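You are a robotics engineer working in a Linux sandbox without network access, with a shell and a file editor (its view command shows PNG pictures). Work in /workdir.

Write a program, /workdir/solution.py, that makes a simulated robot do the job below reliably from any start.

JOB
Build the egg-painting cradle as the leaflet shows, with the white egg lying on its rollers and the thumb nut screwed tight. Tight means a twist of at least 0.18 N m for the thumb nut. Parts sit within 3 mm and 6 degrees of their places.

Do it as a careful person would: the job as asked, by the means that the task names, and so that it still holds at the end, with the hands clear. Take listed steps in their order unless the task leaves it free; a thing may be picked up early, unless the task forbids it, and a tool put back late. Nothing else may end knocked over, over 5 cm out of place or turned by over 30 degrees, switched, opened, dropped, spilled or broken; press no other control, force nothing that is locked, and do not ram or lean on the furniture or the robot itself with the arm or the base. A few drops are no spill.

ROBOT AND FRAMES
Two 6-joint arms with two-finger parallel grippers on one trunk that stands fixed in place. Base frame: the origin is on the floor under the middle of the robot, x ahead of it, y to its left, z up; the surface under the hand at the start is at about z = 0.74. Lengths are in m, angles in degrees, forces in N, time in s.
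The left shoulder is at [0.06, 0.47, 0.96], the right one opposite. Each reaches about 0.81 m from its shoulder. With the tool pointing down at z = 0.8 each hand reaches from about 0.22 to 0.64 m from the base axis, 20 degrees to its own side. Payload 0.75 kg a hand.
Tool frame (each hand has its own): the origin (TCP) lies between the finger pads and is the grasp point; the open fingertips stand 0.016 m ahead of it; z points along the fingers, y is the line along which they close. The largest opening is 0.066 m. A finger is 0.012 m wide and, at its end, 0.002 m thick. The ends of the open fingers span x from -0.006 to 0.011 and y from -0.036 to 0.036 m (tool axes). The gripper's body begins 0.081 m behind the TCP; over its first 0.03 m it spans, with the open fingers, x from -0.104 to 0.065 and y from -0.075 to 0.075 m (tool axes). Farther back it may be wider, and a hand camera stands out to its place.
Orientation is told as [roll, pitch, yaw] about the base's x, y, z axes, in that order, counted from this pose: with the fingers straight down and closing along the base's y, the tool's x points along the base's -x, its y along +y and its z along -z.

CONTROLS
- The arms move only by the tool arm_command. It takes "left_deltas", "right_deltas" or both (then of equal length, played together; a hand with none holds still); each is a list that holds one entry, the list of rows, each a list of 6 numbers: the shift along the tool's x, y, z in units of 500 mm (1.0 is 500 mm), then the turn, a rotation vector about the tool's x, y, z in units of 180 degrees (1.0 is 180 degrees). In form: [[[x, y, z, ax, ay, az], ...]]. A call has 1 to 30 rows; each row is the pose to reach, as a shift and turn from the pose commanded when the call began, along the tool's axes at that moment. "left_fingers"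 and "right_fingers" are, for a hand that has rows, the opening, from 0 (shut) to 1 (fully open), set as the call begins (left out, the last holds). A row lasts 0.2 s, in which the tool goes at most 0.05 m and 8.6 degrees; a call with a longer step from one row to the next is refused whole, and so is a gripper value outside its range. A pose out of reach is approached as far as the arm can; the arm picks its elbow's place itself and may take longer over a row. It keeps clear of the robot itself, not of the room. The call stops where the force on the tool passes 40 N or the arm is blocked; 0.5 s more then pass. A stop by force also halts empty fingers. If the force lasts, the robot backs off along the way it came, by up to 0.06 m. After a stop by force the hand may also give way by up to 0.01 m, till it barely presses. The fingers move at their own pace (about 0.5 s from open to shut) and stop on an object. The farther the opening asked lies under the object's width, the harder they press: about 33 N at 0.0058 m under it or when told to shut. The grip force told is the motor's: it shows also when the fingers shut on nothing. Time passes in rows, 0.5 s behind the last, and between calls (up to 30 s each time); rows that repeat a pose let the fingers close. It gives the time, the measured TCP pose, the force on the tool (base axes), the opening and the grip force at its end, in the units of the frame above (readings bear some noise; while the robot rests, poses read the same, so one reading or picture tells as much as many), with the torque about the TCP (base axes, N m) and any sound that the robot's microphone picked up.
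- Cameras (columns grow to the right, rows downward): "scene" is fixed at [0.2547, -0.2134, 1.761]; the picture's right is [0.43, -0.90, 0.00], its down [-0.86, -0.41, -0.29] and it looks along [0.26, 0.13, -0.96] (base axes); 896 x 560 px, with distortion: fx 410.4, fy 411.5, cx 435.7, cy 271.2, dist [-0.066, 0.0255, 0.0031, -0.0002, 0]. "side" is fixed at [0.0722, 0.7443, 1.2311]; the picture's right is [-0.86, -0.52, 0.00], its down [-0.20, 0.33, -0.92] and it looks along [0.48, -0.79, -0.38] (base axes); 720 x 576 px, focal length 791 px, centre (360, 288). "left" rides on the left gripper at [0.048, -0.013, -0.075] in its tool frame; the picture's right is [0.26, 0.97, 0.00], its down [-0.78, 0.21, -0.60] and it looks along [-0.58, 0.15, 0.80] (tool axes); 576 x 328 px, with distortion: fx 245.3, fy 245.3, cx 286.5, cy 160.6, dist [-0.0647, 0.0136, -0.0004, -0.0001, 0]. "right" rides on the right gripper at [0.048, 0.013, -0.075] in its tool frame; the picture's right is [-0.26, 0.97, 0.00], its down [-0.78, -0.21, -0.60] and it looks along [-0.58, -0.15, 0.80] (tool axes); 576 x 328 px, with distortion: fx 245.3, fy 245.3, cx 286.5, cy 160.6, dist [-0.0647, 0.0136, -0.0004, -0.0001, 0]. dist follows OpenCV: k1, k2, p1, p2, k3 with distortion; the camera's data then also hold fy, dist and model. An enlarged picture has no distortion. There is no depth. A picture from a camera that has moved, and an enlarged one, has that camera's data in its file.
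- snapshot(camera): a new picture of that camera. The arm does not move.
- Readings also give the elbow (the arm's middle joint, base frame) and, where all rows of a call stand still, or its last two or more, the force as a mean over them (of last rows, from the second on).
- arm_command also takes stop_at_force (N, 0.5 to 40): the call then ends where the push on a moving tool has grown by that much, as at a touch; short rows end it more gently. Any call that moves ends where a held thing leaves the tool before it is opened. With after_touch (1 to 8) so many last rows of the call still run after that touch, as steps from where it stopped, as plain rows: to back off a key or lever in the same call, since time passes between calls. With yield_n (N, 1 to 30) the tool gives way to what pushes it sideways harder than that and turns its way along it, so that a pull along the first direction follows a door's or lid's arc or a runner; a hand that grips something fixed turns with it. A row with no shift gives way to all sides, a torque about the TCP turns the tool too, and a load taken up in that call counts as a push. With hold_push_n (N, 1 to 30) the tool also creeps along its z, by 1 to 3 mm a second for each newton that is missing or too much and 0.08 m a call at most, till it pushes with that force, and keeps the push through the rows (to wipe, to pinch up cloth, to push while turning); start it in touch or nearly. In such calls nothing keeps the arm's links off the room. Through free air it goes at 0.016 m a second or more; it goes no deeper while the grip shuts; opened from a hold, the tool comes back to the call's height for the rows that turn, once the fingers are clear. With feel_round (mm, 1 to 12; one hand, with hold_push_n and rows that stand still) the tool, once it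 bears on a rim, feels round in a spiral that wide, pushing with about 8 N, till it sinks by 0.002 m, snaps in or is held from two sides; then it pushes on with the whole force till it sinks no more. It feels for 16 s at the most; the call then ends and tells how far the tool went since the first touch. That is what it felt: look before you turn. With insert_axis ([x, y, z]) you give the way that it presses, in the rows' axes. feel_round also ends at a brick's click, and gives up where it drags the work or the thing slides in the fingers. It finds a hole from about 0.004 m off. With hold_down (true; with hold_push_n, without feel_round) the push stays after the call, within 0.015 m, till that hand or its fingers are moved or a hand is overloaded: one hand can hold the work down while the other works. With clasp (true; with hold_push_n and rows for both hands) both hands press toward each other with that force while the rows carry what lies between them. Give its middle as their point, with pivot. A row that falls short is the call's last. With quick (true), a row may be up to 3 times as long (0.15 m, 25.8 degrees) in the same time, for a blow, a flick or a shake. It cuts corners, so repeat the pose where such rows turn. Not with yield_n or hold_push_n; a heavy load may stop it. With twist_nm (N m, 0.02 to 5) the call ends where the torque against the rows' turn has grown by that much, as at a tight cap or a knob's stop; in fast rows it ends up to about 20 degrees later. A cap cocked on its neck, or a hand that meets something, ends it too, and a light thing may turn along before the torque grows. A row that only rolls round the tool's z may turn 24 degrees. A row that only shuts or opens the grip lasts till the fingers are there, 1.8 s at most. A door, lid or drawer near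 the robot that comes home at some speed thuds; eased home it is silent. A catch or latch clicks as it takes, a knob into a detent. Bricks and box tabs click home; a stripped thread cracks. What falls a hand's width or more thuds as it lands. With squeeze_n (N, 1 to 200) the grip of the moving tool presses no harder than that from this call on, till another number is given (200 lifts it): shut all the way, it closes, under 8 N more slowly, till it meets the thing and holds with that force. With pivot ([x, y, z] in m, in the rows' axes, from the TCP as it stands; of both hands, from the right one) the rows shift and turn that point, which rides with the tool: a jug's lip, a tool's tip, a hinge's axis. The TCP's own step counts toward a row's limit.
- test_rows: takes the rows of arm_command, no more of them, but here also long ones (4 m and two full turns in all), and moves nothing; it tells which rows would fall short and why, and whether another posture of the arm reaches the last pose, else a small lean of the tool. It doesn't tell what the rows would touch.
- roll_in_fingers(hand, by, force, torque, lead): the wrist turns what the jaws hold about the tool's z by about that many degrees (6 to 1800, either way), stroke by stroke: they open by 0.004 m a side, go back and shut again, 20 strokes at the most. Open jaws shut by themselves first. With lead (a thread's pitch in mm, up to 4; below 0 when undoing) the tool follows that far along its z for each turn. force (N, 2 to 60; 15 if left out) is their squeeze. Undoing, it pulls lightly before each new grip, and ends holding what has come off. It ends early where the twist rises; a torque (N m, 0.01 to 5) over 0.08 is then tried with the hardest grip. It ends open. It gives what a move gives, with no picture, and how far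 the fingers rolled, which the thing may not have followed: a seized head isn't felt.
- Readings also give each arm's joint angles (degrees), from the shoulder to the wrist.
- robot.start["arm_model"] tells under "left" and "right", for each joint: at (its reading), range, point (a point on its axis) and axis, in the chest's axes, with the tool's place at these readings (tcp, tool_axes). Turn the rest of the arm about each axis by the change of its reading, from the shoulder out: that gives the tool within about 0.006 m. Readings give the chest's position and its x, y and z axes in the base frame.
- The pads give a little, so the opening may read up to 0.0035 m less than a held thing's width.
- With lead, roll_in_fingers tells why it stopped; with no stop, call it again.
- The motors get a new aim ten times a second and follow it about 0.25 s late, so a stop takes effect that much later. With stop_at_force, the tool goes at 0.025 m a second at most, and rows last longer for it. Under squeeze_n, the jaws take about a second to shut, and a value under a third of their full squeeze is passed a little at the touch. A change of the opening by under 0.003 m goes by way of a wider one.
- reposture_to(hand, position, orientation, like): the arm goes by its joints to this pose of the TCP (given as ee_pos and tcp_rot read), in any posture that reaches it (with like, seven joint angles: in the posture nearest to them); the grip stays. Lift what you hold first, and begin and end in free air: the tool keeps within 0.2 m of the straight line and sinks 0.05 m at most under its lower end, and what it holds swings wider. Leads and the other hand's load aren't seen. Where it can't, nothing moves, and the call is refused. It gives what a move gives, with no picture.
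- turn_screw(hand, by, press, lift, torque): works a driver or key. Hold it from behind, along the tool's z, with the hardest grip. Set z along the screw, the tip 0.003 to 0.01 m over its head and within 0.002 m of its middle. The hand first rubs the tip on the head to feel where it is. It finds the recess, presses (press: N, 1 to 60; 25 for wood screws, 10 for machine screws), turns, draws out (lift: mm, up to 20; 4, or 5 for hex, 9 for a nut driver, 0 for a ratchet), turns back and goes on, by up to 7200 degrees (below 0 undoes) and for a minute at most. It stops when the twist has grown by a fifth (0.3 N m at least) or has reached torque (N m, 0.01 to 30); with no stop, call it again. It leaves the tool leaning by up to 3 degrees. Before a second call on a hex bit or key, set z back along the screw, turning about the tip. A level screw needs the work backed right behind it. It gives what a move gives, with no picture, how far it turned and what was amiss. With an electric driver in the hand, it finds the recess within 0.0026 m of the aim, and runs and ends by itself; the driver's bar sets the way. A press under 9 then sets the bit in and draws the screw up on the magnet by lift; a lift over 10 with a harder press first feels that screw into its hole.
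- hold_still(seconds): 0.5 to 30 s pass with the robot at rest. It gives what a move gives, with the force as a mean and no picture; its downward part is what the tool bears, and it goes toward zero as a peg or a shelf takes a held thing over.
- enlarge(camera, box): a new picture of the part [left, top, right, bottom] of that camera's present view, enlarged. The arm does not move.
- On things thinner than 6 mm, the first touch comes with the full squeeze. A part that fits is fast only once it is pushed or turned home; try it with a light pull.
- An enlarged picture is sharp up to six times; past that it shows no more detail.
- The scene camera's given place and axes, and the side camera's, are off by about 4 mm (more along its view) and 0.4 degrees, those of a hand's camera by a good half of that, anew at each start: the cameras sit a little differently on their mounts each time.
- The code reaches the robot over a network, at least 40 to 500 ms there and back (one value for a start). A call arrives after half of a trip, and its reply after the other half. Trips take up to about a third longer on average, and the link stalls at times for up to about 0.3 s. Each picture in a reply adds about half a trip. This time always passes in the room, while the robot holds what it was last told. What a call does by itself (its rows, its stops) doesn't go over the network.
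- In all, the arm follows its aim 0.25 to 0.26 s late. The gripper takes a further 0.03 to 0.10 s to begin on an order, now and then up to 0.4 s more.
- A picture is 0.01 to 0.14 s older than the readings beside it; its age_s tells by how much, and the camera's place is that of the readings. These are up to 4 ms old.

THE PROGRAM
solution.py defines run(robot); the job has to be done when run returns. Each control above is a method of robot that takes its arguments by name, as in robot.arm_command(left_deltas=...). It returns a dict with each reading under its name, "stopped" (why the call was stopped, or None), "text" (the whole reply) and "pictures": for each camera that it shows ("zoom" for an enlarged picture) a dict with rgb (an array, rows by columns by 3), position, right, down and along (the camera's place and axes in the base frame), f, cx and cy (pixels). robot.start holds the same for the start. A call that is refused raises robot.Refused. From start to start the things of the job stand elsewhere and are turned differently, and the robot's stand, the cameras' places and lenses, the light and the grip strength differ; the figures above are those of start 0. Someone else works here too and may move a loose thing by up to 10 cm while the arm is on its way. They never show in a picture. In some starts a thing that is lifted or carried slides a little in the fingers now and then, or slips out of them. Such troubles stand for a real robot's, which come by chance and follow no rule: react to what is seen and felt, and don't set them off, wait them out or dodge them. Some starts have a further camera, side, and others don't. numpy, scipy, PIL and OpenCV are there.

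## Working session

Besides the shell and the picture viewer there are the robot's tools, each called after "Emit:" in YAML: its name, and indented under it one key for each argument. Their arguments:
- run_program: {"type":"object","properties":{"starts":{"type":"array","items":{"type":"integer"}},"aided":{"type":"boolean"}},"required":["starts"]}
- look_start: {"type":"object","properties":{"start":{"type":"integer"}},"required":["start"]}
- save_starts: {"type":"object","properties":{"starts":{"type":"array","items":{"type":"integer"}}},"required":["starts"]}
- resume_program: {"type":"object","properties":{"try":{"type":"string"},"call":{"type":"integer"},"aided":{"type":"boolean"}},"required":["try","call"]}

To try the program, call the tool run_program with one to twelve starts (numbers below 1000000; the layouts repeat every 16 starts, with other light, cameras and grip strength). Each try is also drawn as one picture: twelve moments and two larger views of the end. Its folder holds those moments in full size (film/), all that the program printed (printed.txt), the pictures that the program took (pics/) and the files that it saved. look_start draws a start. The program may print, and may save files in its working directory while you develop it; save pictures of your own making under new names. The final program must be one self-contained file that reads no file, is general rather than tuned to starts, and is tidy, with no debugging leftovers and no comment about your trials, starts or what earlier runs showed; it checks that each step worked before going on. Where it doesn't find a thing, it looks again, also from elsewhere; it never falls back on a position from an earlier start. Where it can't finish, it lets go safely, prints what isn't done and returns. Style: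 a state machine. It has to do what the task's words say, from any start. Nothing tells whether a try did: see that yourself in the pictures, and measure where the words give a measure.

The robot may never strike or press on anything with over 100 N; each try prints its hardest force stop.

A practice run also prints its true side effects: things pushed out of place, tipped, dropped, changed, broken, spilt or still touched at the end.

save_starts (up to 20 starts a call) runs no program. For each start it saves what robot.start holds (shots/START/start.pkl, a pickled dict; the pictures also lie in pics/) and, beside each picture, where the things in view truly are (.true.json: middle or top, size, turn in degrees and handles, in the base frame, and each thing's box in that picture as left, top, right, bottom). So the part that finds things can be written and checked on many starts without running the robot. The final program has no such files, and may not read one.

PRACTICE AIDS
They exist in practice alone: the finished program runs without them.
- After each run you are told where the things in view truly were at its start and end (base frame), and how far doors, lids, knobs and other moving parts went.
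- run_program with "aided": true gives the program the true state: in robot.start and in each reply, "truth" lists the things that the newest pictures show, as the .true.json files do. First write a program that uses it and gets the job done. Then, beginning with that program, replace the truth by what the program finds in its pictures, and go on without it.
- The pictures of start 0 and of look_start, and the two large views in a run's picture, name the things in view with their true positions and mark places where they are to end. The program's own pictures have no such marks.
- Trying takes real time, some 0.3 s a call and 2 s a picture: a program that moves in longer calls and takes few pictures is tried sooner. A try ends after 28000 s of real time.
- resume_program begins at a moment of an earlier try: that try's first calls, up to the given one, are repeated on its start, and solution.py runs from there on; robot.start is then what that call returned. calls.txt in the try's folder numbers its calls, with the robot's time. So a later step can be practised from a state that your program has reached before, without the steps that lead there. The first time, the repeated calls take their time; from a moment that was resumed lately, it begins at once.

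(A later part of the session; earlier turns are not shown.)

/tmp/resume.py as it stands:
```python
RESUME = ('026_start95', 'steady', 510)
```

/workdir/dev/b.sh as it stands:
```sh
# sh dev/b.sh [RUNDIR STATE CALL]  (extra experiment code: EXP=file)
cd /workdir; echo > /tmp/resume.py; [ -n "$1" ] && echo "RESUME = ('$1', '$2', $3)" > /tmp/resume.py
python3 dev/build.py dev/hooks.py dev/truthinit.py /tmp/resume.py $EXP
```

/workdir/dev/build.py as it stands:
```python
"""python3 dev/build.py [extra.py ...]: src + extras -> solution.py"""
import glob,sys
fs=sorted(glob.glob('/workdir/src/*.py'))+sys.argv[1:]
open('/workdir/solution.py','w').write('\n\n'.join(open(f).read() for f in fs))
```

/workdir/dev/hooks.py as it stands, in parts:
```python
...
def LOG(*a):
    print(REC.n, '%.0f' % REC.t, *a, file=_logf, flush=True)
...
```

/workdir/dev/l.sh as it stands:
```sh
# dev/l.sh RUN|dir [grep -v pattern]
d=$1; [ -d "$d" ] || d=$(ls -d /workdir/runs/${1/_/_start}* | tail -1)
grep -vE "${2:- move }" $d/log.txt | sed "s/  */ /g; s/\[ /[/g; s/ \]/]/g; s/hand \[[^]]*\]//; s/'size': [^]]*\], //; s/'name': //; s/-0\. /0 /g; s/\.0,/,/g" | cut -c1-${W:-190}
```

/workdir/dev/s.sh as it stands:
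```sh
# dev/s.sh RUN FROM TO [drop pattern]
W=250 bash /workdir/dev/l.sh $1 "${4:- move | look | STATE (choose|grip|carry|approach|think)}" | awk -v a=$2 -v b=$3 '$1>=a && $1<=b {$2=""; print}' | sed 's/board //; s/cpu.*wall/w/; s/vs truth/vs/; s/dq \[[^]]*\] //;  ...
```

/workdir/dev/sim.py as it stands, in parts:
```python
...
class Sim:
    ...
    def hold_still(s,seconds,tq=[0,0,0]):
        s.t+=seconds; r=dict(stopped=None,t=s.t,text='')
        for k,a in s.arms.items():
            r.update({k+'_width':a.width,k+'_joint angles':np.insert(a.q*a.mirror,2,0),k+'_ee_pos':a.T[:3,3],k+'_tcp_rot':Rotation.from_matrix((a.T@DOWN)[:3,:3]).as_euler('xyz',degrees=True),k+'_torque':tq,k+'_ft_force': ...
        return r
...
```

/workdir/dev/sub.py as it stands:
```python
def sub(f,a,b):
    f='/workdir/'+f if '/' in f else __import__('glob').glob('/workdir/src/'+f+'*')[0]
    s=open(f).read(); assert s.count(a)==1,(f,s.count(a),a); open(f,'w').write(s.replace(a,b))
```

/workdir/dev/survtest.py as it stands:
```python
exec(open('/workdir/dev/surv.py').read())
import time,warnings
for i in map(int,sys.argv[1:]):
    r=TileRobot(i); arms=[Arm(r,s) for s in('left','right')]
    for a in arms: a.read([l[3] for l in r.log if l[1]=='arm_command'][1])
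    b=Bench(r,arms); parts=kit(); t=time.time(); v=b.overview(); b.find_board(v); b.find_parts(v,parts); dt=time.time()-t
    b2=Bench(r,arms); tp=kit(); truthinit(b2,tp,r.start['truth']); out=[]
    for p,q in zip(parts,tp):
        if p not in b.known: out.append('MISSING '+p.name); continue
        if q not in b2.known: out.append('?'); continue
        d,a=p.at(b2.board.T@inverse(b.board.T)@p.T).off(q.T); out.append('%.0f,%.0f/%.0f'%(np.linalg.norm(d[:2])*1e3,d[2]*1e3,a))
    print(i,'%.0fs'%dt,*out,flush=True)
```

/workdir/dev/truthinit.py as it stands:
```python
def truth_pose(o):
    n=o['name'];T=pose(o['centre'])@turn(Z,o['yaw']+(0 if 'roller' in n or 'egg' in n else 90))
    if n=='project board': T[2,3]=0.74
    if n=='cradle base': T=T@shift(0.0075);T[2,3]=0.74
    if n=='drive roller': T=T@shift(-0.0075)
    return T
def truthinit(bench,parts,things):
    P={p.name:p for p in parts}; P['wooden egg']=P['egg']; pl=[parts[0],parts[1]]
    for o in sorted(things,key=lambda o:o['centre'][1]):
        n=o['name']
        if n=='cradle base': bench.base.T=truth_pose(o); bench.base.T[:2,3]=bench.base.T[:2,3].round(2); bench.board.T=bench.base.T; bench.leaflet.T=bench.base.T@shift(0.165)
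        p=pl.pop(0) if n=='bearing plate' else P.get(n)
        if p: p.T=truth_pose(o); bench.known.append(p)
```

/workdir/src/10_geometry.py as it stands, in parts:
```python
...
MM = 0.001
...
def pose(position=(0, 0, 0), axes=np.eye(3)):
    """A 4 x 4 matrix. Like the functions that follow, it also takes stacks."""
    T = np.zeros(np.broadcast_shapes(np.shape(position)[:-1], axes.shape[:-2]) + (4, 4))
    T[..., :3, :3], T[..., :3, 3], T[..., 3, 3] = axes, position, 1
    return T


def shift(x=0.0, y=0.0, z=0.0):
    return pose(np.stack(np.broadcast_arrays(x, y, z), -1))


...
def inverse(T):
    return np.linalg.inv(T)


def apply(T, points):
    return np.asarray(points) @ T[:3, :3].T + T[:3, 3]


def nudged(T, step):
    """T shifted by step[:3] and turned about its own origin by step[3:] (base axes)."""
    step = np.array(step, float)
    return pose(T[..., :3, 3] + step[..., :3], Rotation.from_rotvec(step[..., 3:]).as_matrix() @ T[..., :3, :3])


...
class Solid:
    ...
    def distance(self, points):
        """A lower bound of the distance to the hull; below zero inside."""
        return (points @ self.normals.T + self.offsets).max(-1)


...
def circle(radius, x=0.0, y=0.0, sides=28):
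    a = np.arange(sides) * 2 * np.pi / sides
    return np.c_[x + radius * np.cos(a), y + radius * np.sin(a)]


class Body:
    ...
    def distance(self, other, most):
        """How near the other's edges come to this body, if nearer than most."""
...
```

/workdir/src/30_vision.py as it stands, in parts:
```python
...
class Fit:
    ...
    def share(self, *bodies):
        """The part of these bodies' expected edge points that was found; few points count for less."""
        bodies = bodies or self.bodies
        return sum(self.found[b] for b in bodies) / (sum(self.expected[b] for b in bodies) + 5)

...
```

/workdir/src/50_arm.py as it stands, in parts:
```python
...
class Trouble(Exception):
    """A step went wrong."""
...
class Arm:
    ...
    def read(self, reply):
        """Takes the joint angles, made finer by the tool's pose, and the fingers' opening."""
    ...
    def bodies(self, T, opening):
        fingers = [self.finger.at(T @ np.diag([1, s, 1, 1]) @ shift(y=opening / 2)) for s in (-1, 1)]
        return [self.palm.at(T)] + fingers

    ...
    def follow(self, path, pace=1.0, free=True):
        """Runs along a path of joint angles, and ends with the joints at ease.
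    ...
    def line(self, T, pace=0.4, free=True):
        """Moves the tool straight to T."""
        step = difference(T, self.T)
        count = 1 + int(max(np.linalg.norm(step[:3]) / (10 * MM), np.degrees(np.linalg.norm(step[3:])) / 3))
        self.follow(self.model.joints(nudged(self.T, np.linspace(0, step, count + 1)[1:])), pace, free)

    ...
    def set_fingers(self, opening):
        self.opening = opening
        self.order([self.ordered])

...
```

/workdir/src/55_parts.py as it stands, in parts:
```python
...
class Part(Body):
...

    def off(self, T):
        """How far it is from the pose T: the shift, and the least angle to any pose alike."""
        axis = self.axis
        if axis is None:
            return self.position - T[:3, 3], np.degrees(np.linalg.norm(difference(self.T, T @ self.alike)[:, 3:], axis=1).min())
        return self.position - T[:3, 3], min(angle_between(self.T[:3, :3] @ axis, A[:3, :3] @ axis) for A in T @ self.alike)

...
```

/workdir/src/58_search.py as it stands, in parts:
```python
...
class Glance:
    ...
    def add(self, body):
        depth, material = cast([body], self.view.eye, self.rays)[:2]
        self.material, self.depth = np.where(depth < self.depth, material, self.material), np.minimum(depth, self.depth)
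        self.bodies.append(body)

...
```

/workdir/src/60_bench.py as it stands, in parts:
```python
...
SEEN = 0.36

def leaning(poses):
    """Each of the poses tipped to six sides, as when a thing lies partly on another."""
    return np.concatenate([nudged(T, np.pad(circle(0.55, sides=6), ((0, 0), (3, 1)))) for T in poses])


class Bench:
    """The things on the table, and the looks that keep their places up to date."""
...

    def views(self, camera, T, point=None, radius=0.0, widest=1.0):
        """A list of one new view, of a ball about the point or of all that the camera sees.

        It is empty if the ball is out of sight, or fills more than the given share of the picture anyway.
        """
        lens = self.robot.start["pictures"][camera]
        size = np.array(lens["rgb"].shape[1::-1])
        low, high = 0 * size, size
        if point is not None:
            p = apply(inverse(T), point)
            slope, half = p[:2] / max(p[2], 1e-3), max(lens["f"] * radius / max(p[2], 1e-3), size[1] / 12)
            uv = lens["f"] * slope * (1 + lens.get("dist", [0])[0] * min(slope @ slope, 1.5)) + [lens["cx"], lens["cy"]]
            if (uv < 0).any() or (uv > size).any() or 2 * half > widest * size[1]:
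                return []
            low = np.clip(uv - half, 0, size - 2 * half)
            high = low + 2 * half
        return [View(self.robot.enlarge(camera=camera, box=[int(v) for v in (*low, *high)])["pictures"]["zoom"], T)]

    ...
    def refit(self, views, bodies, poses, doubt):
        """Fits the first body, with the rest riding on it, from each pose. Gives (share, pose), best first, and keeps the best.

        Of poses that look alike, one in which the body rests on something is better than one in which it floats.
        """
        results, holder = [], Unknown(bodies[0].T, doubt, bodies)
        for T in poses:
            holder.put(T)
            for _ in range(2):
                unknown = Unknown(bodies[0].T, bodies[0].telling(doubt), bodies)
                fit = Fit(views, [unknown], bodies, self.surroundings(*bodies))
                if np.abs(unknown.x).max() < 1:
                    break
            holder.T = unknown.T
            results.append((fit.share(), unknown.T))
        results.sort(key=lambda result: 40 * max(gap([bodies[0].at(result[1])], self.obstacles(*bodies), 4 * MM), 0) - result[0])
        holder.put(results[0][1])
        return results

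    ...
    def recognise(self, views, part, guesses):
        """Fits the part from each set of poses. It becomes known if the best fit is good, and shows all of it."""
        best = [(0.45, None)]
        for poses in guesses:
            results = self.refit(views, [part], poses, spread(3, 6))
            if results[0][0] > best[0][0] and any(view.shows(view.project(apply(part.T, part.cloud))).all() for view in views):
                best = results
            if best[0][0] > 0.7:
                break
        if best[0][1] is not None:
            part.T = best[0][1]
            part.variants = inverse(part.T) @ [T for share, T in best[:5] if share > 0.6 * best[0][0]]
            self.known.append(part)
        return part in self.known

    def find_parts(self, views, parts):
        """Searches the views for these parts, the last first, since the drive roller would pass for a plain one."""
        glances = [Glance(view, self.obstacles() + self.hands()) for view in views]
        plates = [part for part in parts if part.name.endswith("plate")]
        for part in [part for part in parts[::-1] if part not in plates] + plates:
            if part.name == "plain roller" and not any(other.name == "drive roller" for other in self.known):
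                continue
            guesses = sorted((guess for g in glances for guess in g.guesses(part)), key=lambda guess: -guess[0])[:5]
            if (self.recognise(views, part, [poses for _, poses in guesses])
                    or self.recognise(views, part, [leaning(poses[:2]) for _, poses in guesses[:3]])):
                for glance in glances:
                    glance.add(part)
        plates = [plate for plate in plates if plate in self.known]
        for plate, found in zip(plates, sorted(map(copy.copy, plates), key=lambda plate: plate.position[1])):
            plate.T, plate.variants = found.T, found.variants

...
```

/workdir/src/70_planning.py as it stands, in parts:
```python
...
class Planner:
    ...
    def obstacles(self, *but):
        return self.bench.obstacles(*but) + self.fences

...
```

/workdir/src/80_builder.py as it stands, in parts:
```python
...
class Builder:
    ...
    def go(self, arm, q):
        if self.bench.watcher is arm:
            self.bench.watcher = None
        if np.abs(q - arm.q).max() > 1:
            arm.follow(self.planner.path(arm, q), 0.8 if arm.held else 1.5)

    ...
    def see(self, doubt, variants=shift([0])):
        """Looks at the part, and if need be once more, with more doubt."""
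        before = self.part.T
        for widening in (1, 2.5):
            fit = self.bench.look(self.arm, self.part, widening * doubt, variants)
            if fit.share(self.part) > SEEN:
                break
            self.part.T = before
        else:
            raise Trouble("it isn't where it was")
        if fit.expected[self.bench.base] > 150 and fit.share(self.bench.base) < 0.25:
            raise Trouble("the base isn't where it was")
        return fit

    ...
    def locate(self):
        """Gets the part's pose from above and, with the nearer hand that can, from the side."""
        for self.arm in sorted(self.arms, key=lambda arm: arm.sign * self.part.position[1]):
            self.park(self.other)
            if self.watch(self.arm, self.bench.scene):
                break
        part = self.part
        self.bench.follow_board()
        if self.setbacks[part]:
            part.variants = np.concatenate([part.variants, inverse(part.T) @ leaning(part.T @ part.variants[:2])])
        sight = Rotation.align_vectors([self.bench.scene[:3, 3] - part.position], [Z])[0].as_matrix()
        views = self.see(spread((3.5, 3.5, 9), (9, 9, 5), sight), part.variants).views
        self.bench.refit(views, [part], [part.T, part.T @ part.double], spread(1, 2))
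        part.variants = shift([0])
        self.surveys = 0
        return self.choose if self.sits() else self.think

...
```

View /tmp/m.png

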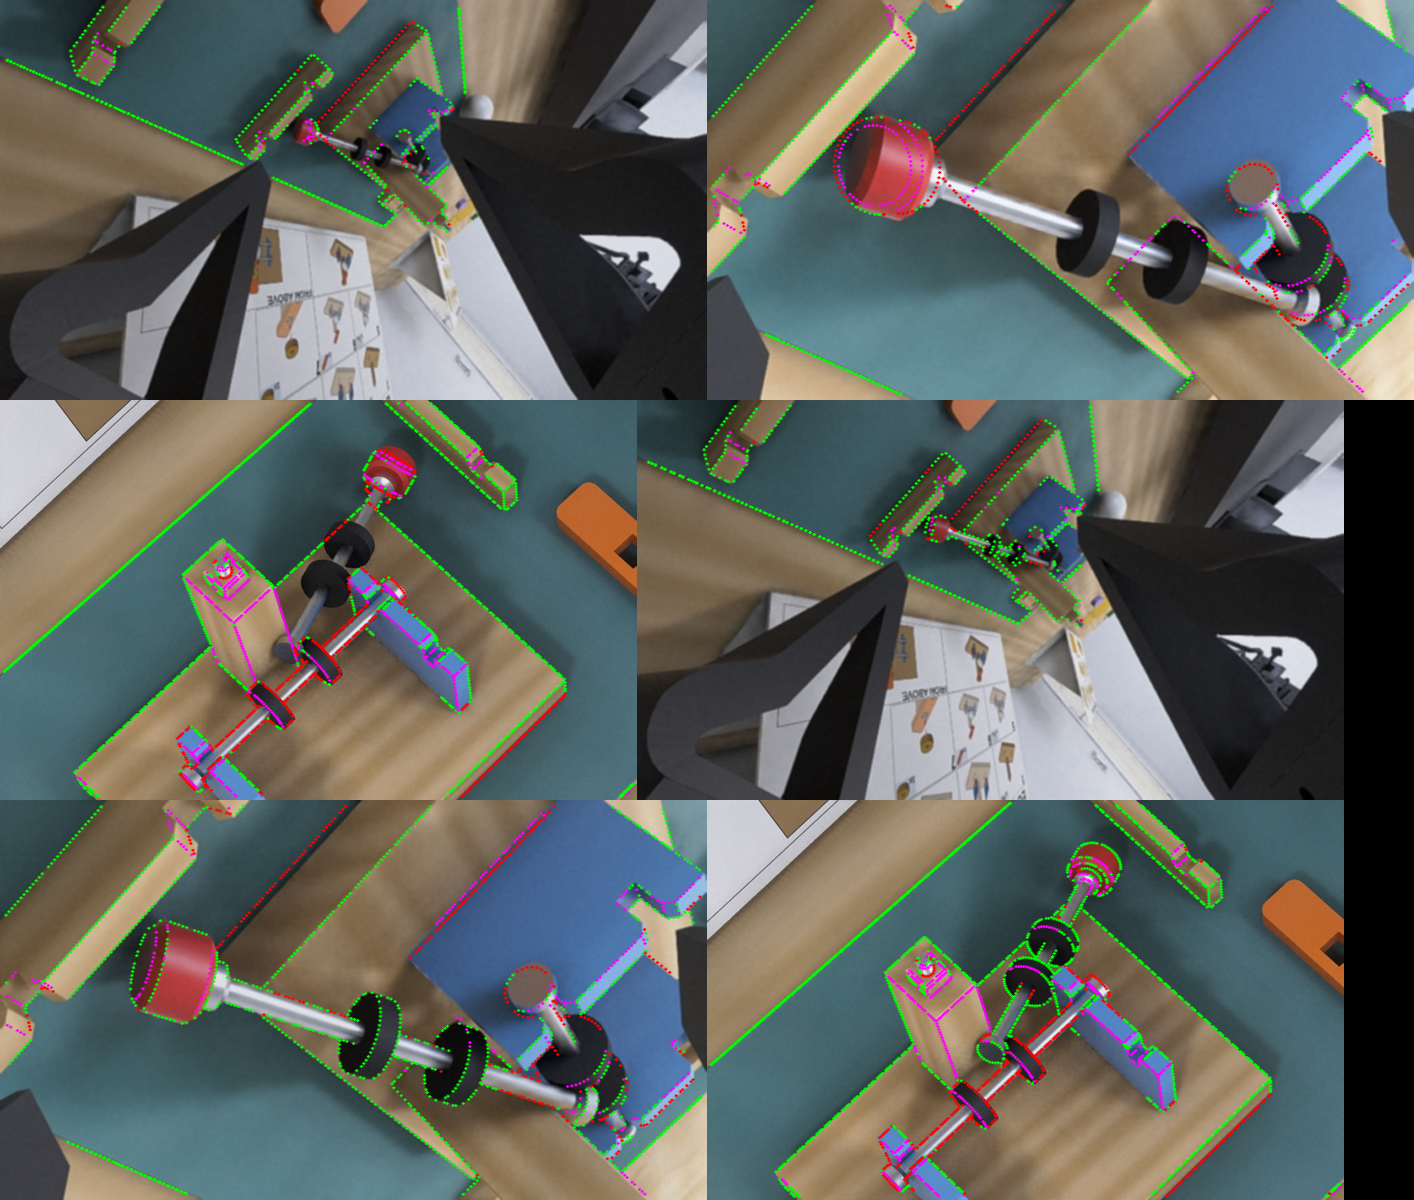

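```bash
cd /workdir && python3 - <<'E'
exec(open('/workdir/dev/sub.py').read())
sub('60', '''def leaning(poses):
    """Each of the poses tipped to six sides, as when a thing lies partly on another."""
    return np.concatenate([nudged(T, np.pad(circle(0.55, sides=6), ((0, 0), (3, 1)))) for T in poses])


''', '')
sub('55', '''    def off(self, T):''', '''    def leaning(self, poses):
        """Each of the poses tipped to six sides about the mark, as when it lies partly on another thing."""
        tips = np.pad(circle(0.55, sides=6), ((0, 0), (3, 1)))
        return np.concatenate([nudged(T @ pose(self.mark.centre), tips) for T in poses]) @ pose(-self.mark.centre)

    def off(self, T):''')
sub('60', "[leaning(poses[:2]) for", "[part.leaning(poses[:2]) for")
sub('80', "inverse(part.T) @ leaning(part.T", "inverse(part.T) @ part.leaning(part.T")
sub('60', '''    def views(self, camera, T,''', '''    def credit(self, fit, *bodies):
        """The share of their edges that a fit has found, less the share of the first body that would lie inside other things."""
        buried = False
        for other in self.obstacles(*bodies):
            points = apply(inverse(other.T) @ bodies[0].T, bodies[0].cloud[::3])
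            for solid in other.solids:
                buried |= np.max([solid.distance(points)] + [-hole.distance(points) for hole in solid.holes], axis=0) < -5 * MM
        return fit.share(*bodies) * (1 - buried.mean())

    def views(self, camera, T,''')
sub('60', "results.append((fit.share(), unknown.T))", "results.append((self.credit(fit, *bodies), unknown.T))")
sub('60', "Gives (share, pose), best first", "Gives (credit, pose), best first")
sub('60', "[T for share, T in best[:5] if share > 0.6 * best[0][0]]", "[T for credit, T in best[:5] if credit > 0.6 * best[0][0]]")
sub('80', "            if fit.share(self.part) > SEEN:", "            if self.bench.credit(fit, self.part) > SEEN:")
E
export OPENBLAS_NUM_THREADS=1; python3 dev/survtest.py 17 18 19 20 21 22 23 25 26 27 28 31 2>&1 | tail -12 &
W=200 python3 dev/replay.py 026_86 survey 371 384 2>&1 | tail -12; wait
```

```text
0 0 STATE survey drive roller cpu 2 wall 1
375 662 found [487.7 -70.7 740.] ('thumb nut', [403, -367, 747.0]) ('pen guide', [434, -231, 751.0]) ('egg', [371, 41, 767.0]) ('drive roller', [528, -113, 755.0])
375 662 STATE choose drive roller cpu 12 wall 11
375 662 STATE locate drive roller cpu 12 wall 11
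384 679 refit drive roller 0.86/0/788.7 0.86/0/788.8 0.64/0/788.5 0.26/19/768.8 0.25/14/779.3 0.18/60/723.4 0.11/72/709.9
384 679 look right  board 0.97 base 0.74 [-0.08 0.07 0.03] drive roller 0.86 [-4.88 -11.23 33.56 22.86 28.3 11.46]
384 679 off [66.99 -52.65 -14.25] 35.7 w 65.8
384 679 refit drive roller 0.87/0/788.7 0.69/180/788.8
384 679 STATE think drive roller cpu 16 wall 15
384 679 plan 2.59 right [30. 47. 72. 17. 48. 83.] w 6 [0.17 0. -0.98] [-32. 0. 63.]
384 679 STATE approach drive roller cpu 18 wall 17
17 10s 0,0/1 0,0/1 1,-1/0 0,-1/1 0,2/3 1,4/2 1,-4/1
18 10s 0,-0/1 0,-0/1 1,1/1 3,-6/1 0,1/1 1,0/1 2,-0/178
19 8s 0,0/1 0,-0/1 3,-5/1 0,0/0 0,1/2 0,0/1 1,1/179
20 10s 1,-1/0 1,-1/1 1,-5/0 1,-0/0 1,1/177 0,5/48 1,-0/180
21 8s 2,-7/0 1,-1/1 0,0/0 1,-0/1 0,1/0 0,1/1 1,0/179
22 9s 0,-0/1 0,-0/1 2,-5/1 1,-5/0 1,2/0 0,-0/1 0,-0/179
23 7s 0,-0/1 0,-1/1 1,0/1 1,3/4 3,2/175 1,-0/2 2,-7/1
25 8s 0,-0/0 0,-0/0 2,-5/0 1,1/5 1,1/0 0,1/1 1,1/177
26 10s 0,-0/1 0,-0/1 2,-5/1 1,2/5 0,1/1 0,1/1 0,0/179
27 8s 0,-0/0 0,0/0 0,0/0 1,-0/0 2,1/177 0,0/1 1,-0/179
28 7s 0,0/0 0,-0/0 1,0/0 1,-0/1 0,0/1 1,-0/0 1,0/179
31 7s 0,0/0 0,0/0 2,-3/9 1,-1/1 0,0/3 0,-0/1 2,0/180
```

```bash
cd /workdir && cat > dev/exp_drop.py <<'E'
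def tweak(B):
    rng=np.random.default_rng(int(abs(B.robot.start['left_ee_pos'][0])*1e5)+int(B.robot.start['pictures']['scene']['rgb'].sum())%1000); go=B.go
    done={p for p in B.parts if rng.random()>(0.45 if 'plate' in p.name else 0.8)}
    def drop_go(arm,q):
        if arm.held and arm.held not in done:
            done.add(arm.held); f=min(rng.uniform(0.05,1.1),1); held=arm.held
            path=np.array([arm.q]+list(B.planner.path(arm,q))); mid=path[1]+(path[2]-path[1])*f if len(path)>2 else path[0]+(path[1]-path[0])*f
            arm.follow(list(path[1:]) if f==1 else list(path[1:2]) * (len(path)>2)+[mid],0.8)
            arm.set_fingers(arm.width+12*MM); B.robot.hold_still(seconds=1); LOG('DROPPED',held.name,round(f,2),held.position*1e3)
            arm.line(shift(z=0.03)@arm.T); arm.set_fingers(0)
            raise Trouble('DROP')
        go(arm,q)
    B.go=drop_go
    B.steady=B.leave
E
EXP=dev/exp_drop.py sh dev/b.sh
```

```text
(no output)
```

Emit:
run_program:
  starts: [96,98,101,103,104,107,108,111]
  aided: true

```text
start 96: the program ran to its end; ended at 1192 s after 701 calls; force stops 0; side effects: none; picture: runs/028_start96/film.png
truly, at the start (base frame, m): bearing plate middle [0.59, 0.245, 0.777], turned -90.0 degrees; bearing plate middle [0.59, 0.185, 0.777], turned -90.0 degrees; plain roller middle [0.625, -0.16, 0.763], turned -90.0 degrees; drive roller middle [0.578, -0.286, 0.751], turned -171.0 degrees; wooden egg middle [0.508, 0.274, 0.768], turned -43.0 degrees; pen guide middle [0.485, -0.13, 0.751], turned -90.0 degrees; thumb nut middle [0.361, -0.219, 0.747], turned -100.0 degrees; egg-shaped soap middle [0.47, 0.69, 0.749], turned -170.0 degrees; cradle base middle [0.532, 0.03, 0.815], turned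 -90.0 degrees; project board middle [0.54, 0.03, 0.754], turned -90.0 degrees; egg cradle leaflet middle [0.804, -0.046, 0.873], turned -85.0 degrees
truly, at the end (base frame, m): bearing plate middle [0.531, 0.08, 0.784], turned -88.0 degrees; bearing plate middle [0.534, -0.02, 0.784], turned -88.0 degrees; plain roller middle [0.549, 0.031, 0.804], turned 92.0 degrees; drive roller middle [0.515, 0.022, 0.804], turned -88.0 degrees; wooden egg middle [0.532, 0.029, 0.83], turned -89.0 degrees; pen guide middle [0.569, 0.031, 0.871], turned -88.0 degrees; thumb nut middle [0.579, 0.032, 0.889], turned -169.0 degrees; egg-shaped soap middle [0.47, 0.69, 0.749], turned -170.0 degrees
right plate: DROP
plain roller: DROP
drive roller: DROP
egg: DROP
thumb nut: DROP
Not done: the thumb nut isn't tight

start 98: the program ran to its end; ended at 1271 s after 670 calls; force stops 0; side effects: ec egg on the floor; picture: runs/028_start98/film.png
truly, at the start (base frame, m): bearing plate middle [0.54, 0.245, 0.777], turned -90.0 degrees; bearing plate middle [0.54, 0.185, 0.777], turned -90.0 degrees; plain roller middle [0.467, -0.272, 0.751], turned -169.0 degrees; drive roller middle [0.523, -0.168, 0.763], turned -90.0 degrees; wooden egg middle [0.498, 0.307, 0.768], turned -178.0 degrees; pen guide middle [0.435, -0.13, 0.751], turned -90.0 degrees; thumb nut middle [0.376, -0.184, 0.753], turned -122.0 degrees; cradle base middle [0.482, 0.03, 0.815], turned -90.0 degrees; project board middle [0.49, 0.03, 0.754], turned -90.0 degrees; egg cradle leaflet middle [0.742, -0.043, 0.873], turned -95.0 degrees
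truly, at the end (base frame, m): bearing plate middle [0.475, 0.078, 0.784], turned -90.0 degrees; bearing plate middle [0.476, -0.021, 0.784], turned -90.0 degrees; plain roller middle [0.492, 0.03, 0.804], turned -90.0 degrees; drive roller middle [0.458, 0.022, 0.804], turned -90.0 degrees; wooden egg middle [0.126, 1.651, 0.022], turned -76.0 degrees; pen guide middle [0.435, -0.13, 0.751], turned -90.0 degrees; thumb nut middle [0.376, -0.184, 0.753], turned -122.0 degrees; egg-shaped soap middle [0.42, 0.69, 0.749], turned -170.0 degrees
plain roller: it isn't where it was
plain roller: DROP
drive roller: DROP
egg: DROP
egg: it isn't to be found
egg: it isn't to be found
egg: it isn't to be found
egg: it isn't to be found
egg: it isn't to be found
egg: it isn't to be found
egg: it isn't to be found
egg: it isn't to be found
egg: it isn't to be found
Not done: the egg isn't in its place; the pen guide isn't in its place; the thumb nut isn't in its place; the thumb nut isn't tight

start 101: the program ran to its end; ended at 987 s after 522 calls; force stops 0; side effects: none; picture: runs/028_start101/film.png
truly, at the start (base frame, m): bearing plate middle [0.54, 0.145, 0.777], turned -90.0 degrees; bearing plate middle [0.54, 0.085, 0.777], turned -90.0 degrees; plain roller middle [0.465, -0.338, 0.757], turned 120.0 degrees; drive roller middle [0.59, -0.363, 0.751], turned 16.0 degrees; wooden egg middle [0.577, 0.191, 0.768], turned 167.0 degrees; pen guide middle [0.435, -0.23, 0.751], turned -90.0 degrees; thumb nut middle [0.383, -0.323, 0.753], turned -20.0 degrees; egg-shaped soap middle [0.42, 0.59, 0.749], turned -170.0 degrees; cradle base middle [0.483, -0.07, 0.815], turned -90.0 degrees; project board middle [0.49, -0.07, 0.754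], turned -90.0 degrees; egg cradle leaflet middle [0.734, -0.023, 0.873], turned -90.0 degrees
truly, at the end (base frame, m): bearing plate middle [0.474, -0.024, 0.784], turned -89.0 degrees; bearing plate middle [0.475, -0.124, 0.784], turned -89.0 degrees; plain roller middle [0.117, -0.67, 0.751], turned -24.0 degrees; drive roller middle [0.59, -0.363, 0.751], turned 16.0 degrees; wooden egg middle [0.576, 0.191, 0.768], turned 168.0 degrees; pen guide middle [0.435, -0.23, 0.751], turned -90.0 degrees; thumb nut middle [0.383, -0.323, 0.753], turned -20.0 degrees; egg-shaped soap middle [0.42, 0.59, 0.749], turned -170.0 degrees
plain roller: DROP
plain roller: it isn't to be found
plain roller: it isn't to be found
plain roller: it isn't to be found
plain roller: it isn't to be found
plain roller: it isn't to be found
plain roller: it isn't to be found
plain roller: it isn't to be found
plain roller: it isn't to be found
plain roller: it isn't to be found
Not done: the plain roller isn't in its place; the drive roller isn't in its place; the egg isn't in its place; the pen guide isn't in its place; the thumb nut isn't in its place; the thumb nut isn't tight

start 103: the program ran to its end; ended at 1496 s after 782 calls; force stops 0; side effects: none; picture: runs/028_start103/film.png
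truly, at the start (base frame, m): bearing plate middle [0.59, 0.245, 0.777], turned -90.0 degrees; bearing plate middle [0.59, 0.185, 0.777], turned -90.0 degrees; plain roller middle [0.679, -0.118, 0.751], turned 93.0 degrees; drive roller middle [0.379, -0.021, 0.753], turned -7.0 degrees; wooden egg middle [0.492, 0.27, 0.768], turned 82.0 degrees; pen guide middle [0.485, -0.13, 0.751], turned -90.0 degrees; thumb nut middle [0.424, -0.256, 0.75], turned -14.0 degrees; cradle base middle [0.532, 0.03, 0.815], turned -90.0 degrees; project board middle [0.54, 0.03, 0.754], turned -90.0 degrees
truly, at the end (base frame, m): bearing plate middle [0.525, -0.02, 0.784], turned -90.0 degrees; bearing plate middle [0.525, 0.079, 0.784], turned 90.0 degrees; plain roller middle [0.542, 0.027, 0.804], turned -90.0 degrees; drive roller middle [0.508, 0.021, 0.804], turned -90.0 degrees; wooden egg middle [0.343, 0.623, 0.762], turned 13.0 degrees; pen guide middle [0.485, -0.13, 0.751], turned -90.0 degrees; thumb nut middle [0.424, -0.256, 0.75], turned -14.0 degrees
right plate: DROP
left plate: no hand can get at it
left plate: no hand can get at it
plain roller: DROP
drive roller: DROP
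egg: DROP
egg: it isn't to be found
egg: it isn't to be found
egg: it isn't to be found
egg: it isn't to be found
egg: it isn't to be found
egg: it isn't to be found
egg: it isn't to be found
egg: it isn't to be found
egg: it isn't to be found
Not done: the egg isn't in its place; the pen guide isn't in its place; the thumb nut isn't in its place; the thumb nut isn't tight

start 104: the program ran to its end; ended at 1616 s after 883 calls; force stops 0; side effects: none; picture: runs/028_start104/film.png
truly, at the start (base frame, m): bearing plate middle [0.54, 0.195, 0.777], turned -90.0 degrees; bearing plate middle [0.54, 0.135, 0.777], turned -90.0 degrees; plain roller middle [0.575, -0.21, 0.763], turned -90.0 degrees; drive roller middle [0.523, -0.218, 0.763], turned -90.0 degrees; wooden egg middle [0.605, 0.252, 0.768], turned 163.0 degrees; pen guide middle [0.435, -0.18, 0.751], turned -90.0 degrees; thumb nut middle [0.625, -0.344, 0.747], turned -176.0 degrees; cradle base middle [0.483, -0.02, 0.815], turned -90.0 degrees; project board middle [0.49, -0.02, 0.754], turned -90.0 degrees; egg cradle leaflet middle [0.73, -0.099, 0.873], turned -92.0 degrees
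truly, at the end (base frame, m): bearing plate middle [0.473, 0.029, 0.784], turned -90.0 degrees; bearing plate middle [0.473, -0.07, 0.784], turned -90.0 degrees; plain roller middle [0.49, -0.02, 0.804], turned -90.0 degrees; drive roller middle [0.457, -0.027, 0.804], turned -90.0 degrees; wooden egg middle [0.866, 0.556, 0.762], turned -100.0 degrees; pen guide middle [0.434, -0.18, 0.751], turned -90.0 degrees; thumb nut middle [0.625, -0.344, 0.747], turned -176.0 degrees; egg-shaped soap middle [0.42, 0.64, 0.749], turned -170.0 degrees
left plate: DROP
plain roller: DROP
drive roller: DROP
egg: DROP
egg: it isn't to be found
egg: it isn't to be found
egg: it isn't where it was
egg: it isn't to be found
egg: it isn't to be found
egg: it isn't to be found
egg: it isn't to be found
egg: it isn't to be found
egg: it isn't to be found
Not done: the egg isn't in its place; the pen guide isn't in its place; the thumb nut isn't in its place; the thumb nut isn't tight

start 107: the program ran to its end; ended at 857 s after 486 calls; force stops 0; side effects: none; picture: runs/028_start107/film.png
truly, at the start (base frame, m): bearing plate middle [0.59, 0.145, 0.777], turned -90.0 degrees; bearing plate middle [0.59, 0.085, 0.777], turned -90.0 degrees; plain roller middle [0.391, -0.129, 0.751], turned 120.0 degrees; drive roller middle [0.631, -0.442, 0.751], turned 27.0 degrees; wooden egg middle [0.526, 0.278, 0.762], turned 53.0 degrees; pen guide middle [0.485, -0.23, 0.751], turned -90.0 degrees; thumb nut middle [0.45, -0.288, 0.753], turned 47.0 degrees; cradle base middle [0.533, -0.07, 0.815], turned -90.0 degrees; project board middle [0.54, -0.07, 0.754], turned -90.0 degrees
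truly, at the end (base frame, m): bearing plate middle [0.525, -0.019, 0.784], turned -90.0 degrees; bearing plate middle [0.525, -0.119, 0.784], turned -90.0 degrees; plain roller middle [0.542, -0.069, 0.804], turned -90.0 degrees; drive roller middle [0.508, -0.076, 0.804], turned -90.0 degrees; wooden egg middle [0.675, 0.106, 0.763], turned -159.0 degrees; pen guide middle [0.485, -0.23, 0.751], turned -90.0 degrees; thumb nut middle [0.45, -0.288, 0.753], turned 47.0 degrees; egg-shaped soap middle [0.47, 0.59, 0.749], turned -170.0 degrees
plain roller: DROP
drive roller: DROP
egg: DROP
egg: no hand can get at it
egg: no hand can get at it
egg: no hand can get at it
egg: no hand can get at it
egg: no hand can get at it
Not done: the egg isn't in its place; the pen guide isn't in its place; the thumb nut isn't in its place; the thumb nut isn't tight

start 108: the program ran to its end; ended at 299 s after 126 calls; force stops 0; side effects: none; picture: runs/028_start108/film.png
truly, at the start (base frame, m): bearing plate middle [0.64, 0.195, 0.777], turned -90.0 degrees; bearing plate middle [0.64, 0.135, 0.777], turned -90.0 degrees; plain roller middle [0.438, -0.253, 0.751], turned 169.0 degrees; drive roller middle [0.54, -0.35, 0.751], turned 20.0 degrees; wooden egg middle [0.318, 0.038, 0.762], turned -46.0 degrees; pen guide middle [0.535, -0.18, 0.751], turned -90.0 degrees; thumb nut middle [0.486, -0.128, 0.753], turned 135.0 degrees; egg-shaped soap middle [0.52, 0.64, 0.749], turned -170.0 degrees; cradle base middle [0.583, -0.02, 0.815], turned -90.0 degrees
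truly, at the end (base frame, m): bearing plate middle [0.64, 0.195, 0.777], turned -90.0 degrees; bearing plate middle [0.67, 0.01, 0.762], turned 0.0 degrees; plain roller middle [0.438, -0.253, 0.751], turned 169.0 degrees; drive roller middle [0.54, -0.35, 0.751], turned 20.0 degrees; wooden egg middle [0.318, 0.038, 0.762], turned -46.0 degrees; pen guide middle [0.535, -0.18, 0.751], turned -90.0 degrees; thumb nut middle [0.486, -0.128, 0.753], turned 135.0 degrees; egg-shaped soap middle [0.52, 0.64, 0.749], turned -170.0 degrees
right plate: DROP
right plate: no hand can get at it
right plate: no hand can get at it
right plate: no hand can get at it
right plate: no hand can get at it
Not done: the right plate isn't in its place; the left plate isn't in its place; the plain roller isn't in its place; the drive roller isn't in its place; the egg isn't in its place; the pen guide isn't in its place; the thumb nut isn't in its place; the thumb nut isn't tight

start 111: the program ran to its end; ended at 1103 s after 539 calls; force stops 0; side effects: none; picture: runs/028_start111/film.png
truly, at the start (base frame, m): bearing plate middle [0.59, 0.195, 0.777], turned -90.0 degrees; bearing plate middle [0.59, 0.135, 0.777], turned -90.0 degrees; plain roller middle [0.525, -0.301, 0.755], turned -57.0 degrees; drive roller middle [0.398, -0.151, 0.751], turned 89.0 degrees; wooden egg middle [0.363, 0.007, 0.762], turned 165.0 degrees; pen guide middle [0.485, -0.18, 0.751], turned -90.0 degrees; thumb nut middle [0.406, -0.289, 0.747], turned 97.0 degrees; egg-shaped soap middle [0.47, 0.64, 0.749], turned -170.0 degrees; cradle base middle [0.533, -0.02, 0.815], turned -90.0 degrees; project board middle [0.54, -0.02, 0.754], turned -90.0 degrees
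truly, at the end (base frame, m): bearing plate middle [0.524, 0.03, 0.784], turned -90.0 degrees; bearing plate middle [0.524, -0.07, 0.784], turned 90.0 degrees; plain roller middle [0.541, -0.019, 0.804], turned 90.0 degrees; drive roller middle [0.507, -0.026, 0.804], turned -90.0 degrees; wooden egg middle [0.228, 0.074, 0.762], turned -88.0 degrees; pen guide middle [0.485, -0.18, 0.751], turned -90.0 degrees; thumb nut middle [0.406, -0.289, 0.747], turned 97.0 degrees; egg-shaped soap middle [0.47, 0.64, 0.749], turned -170.0 degrees
right plate: DROP
plain roller: DROP
drive roller: DROP
egg: DROP
egg: no hand can get at it
egg: no hand can get at it
egg: no hand can get at it
egg: no hand can get at it
egg: no hand can get at it
Not done: the egg isn't in its place; the pen guide isn't in its place; the thumb nut isn't in its place; the thumb nut isn't tight
```

```bash
cd /workdir
for r in runs/028_start*; do echo $r; grep -A12 DROPPED $r/log.txt | grep -E "DROPPED" | sed 's/  */ /g' | cut -d' ' -f1,4- | tr '\n' ';'; echo; done; W=170 bash dev/s.sh 028_103 60 260 " move | look | STATE (choose|grip|approach|think|enter|lower|release|carry|recover)|shut| off "
```

```text
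runs/028_start101
247 plain roller 0.92 [502.96 -86.06 929.5 ];
runs/028_start103
67 right plate 0.25 [608.3 114.02 927.54];323 plain roller 0.62 [505.19 97.42 972.82];418 drive roller 0.66 [472.79 4.05 868.26];507 egg 0.07 [515.57 239.87 882.46];
runs/028_start104
192 left plate 0.35 [526.54 121.79 842.08];420 plain roller 0.61 [538.58 -89.19 920.45];516 drive roller 0.86 [473.73 -42.09 933.49];619 egg 0.62 [546.74 65.82 930.49];
runs/028_start107
238 plain roller 0.81 [527.48 -51.81 926.43];329 drive roller 0.5 [ 617.22 -224.17 912.54];418 egg 0.77 [549.62 8.65 943.85];
runs/028_start108
71 right plate 0.16 [614.01 149.57 885.1 ];
runs/028_start111
73 right plate 0.53 [459.53 147.9 851.06];287 plain roller 0.26 [ 558.42 -240.92 874.6 ];381 drive roller 0.61 [471.7 -68.4 863.58];473 egg 0.36 [420.92 11.02 870.54];
runs/028_start96
70 right plate 0.15 [603.74 137.54 921.92];283 plain roller 0.15 [ 626.45 -124.37 907.44];388 drive roller 1 [504.52 25.9 836.9 ];472 egg 0.14 [531.35 231.6 892.98];626 thumb nut 0.3 [ 451.53 -158.97 810.4 ];
runs/028_start98
212 plain roller 0.16 [ 442.1 -272.69 851.74];305 drive roller 0.23 [ 527.6 -112.47 899.02];395 egg 0.86 [496.79 55.67 942.48];
66 SOUND heard thud
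67 DROPPED right plate 0.2 [608.3 114.0 927.5]
69 TROUBLE DROP
72 STATE survey right plate w 119
76 found [541.2 24.3 740.] ('thumb nut', [424, -262, 751.0]) ('pen guide', [488, -136, 751.0]) ('egg', [493, 264, 771.0]) ('drive roller', [372, -27, 756.0]) ('plain roll
76 STATE locate right plate w 146
85 refit right plate 0.90/0/777.7 0.90/0/777.7 0.90/0/777.7 0.90/0/777.7 0.77/1/776.2 0.74/3/777.5 0.47/42/771.0
85 refit right plate 0.91/0/777.7 0.89/0/777.6
85 plan 5.8 left [-34. 42. 98. 103. 25. -117.] w 8 [-0.7 0. -0.6] [-15. -50. 43.]
129 STATE look_around left plate w 222
137 STATE locate left plate w 234
146 refit left plate 0.51/0/760.6 0.51/0/760.6
146 TROUBLE no hand can get at it
146 STATE survey left plate w 248
150 found [540.6 23.9 740.] ('thumb nut', [424, -262, 750.0]) ('pen guide', [488, -136, 751.0]) ('egg', [492, 264, 772.0]) ('drive roller', [372, -27, 757.0]) ('plain rol
150 STATE look_around left plate w 261
159 STATE locate left plate w 275
168 refit left plate 0.54/0/760.3 0.53/0/760.3 0.41/8/757.8 0.40/8/757.8 0.39/8/757.8 0.25/27/763.9 0.20/33/762.1
168 refit left plate 0.54/0/760.3 0.53/0/760.3
168 TROUBLE no hand can get at it
168 STATE survey left plate w 292
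173 found [540.6 24. 740.] ('thumb nut', [424, -262, 750.0]) ('pen guide', [488, -136, 751.0]) ('egg', [492, 264, 772.0]) ('drive roller', [372, -27, 756.0]) ('plain roll
173 STATE look_around left plate w 310
182 STATE locate left plate w 328
191 refit left plate 0.83/0/773.1 0.83/0/773.1
191 plan 5.1 left [-39. 67. 47. 67. 35. -80.] w 8 [-0.8 0. 0.5] [-220. 127. 32.]
239 STATE locate left plate w 407
250 refit left plate 0.93/0/772.3 0.93/0/772.3 0.93/0/772.3 0.93/0/772.3 0.93/0/772.3 0.93/0/772.3 0.93/0/772.3
250 refit left plate 0.96/0/772.4 0.94/0/772.4
250 plan 0.5 left [-35. 28. 130. -95. 35. -29.] w 8 [-0.7 0. -0.7] [-15. 50. 43.]
```

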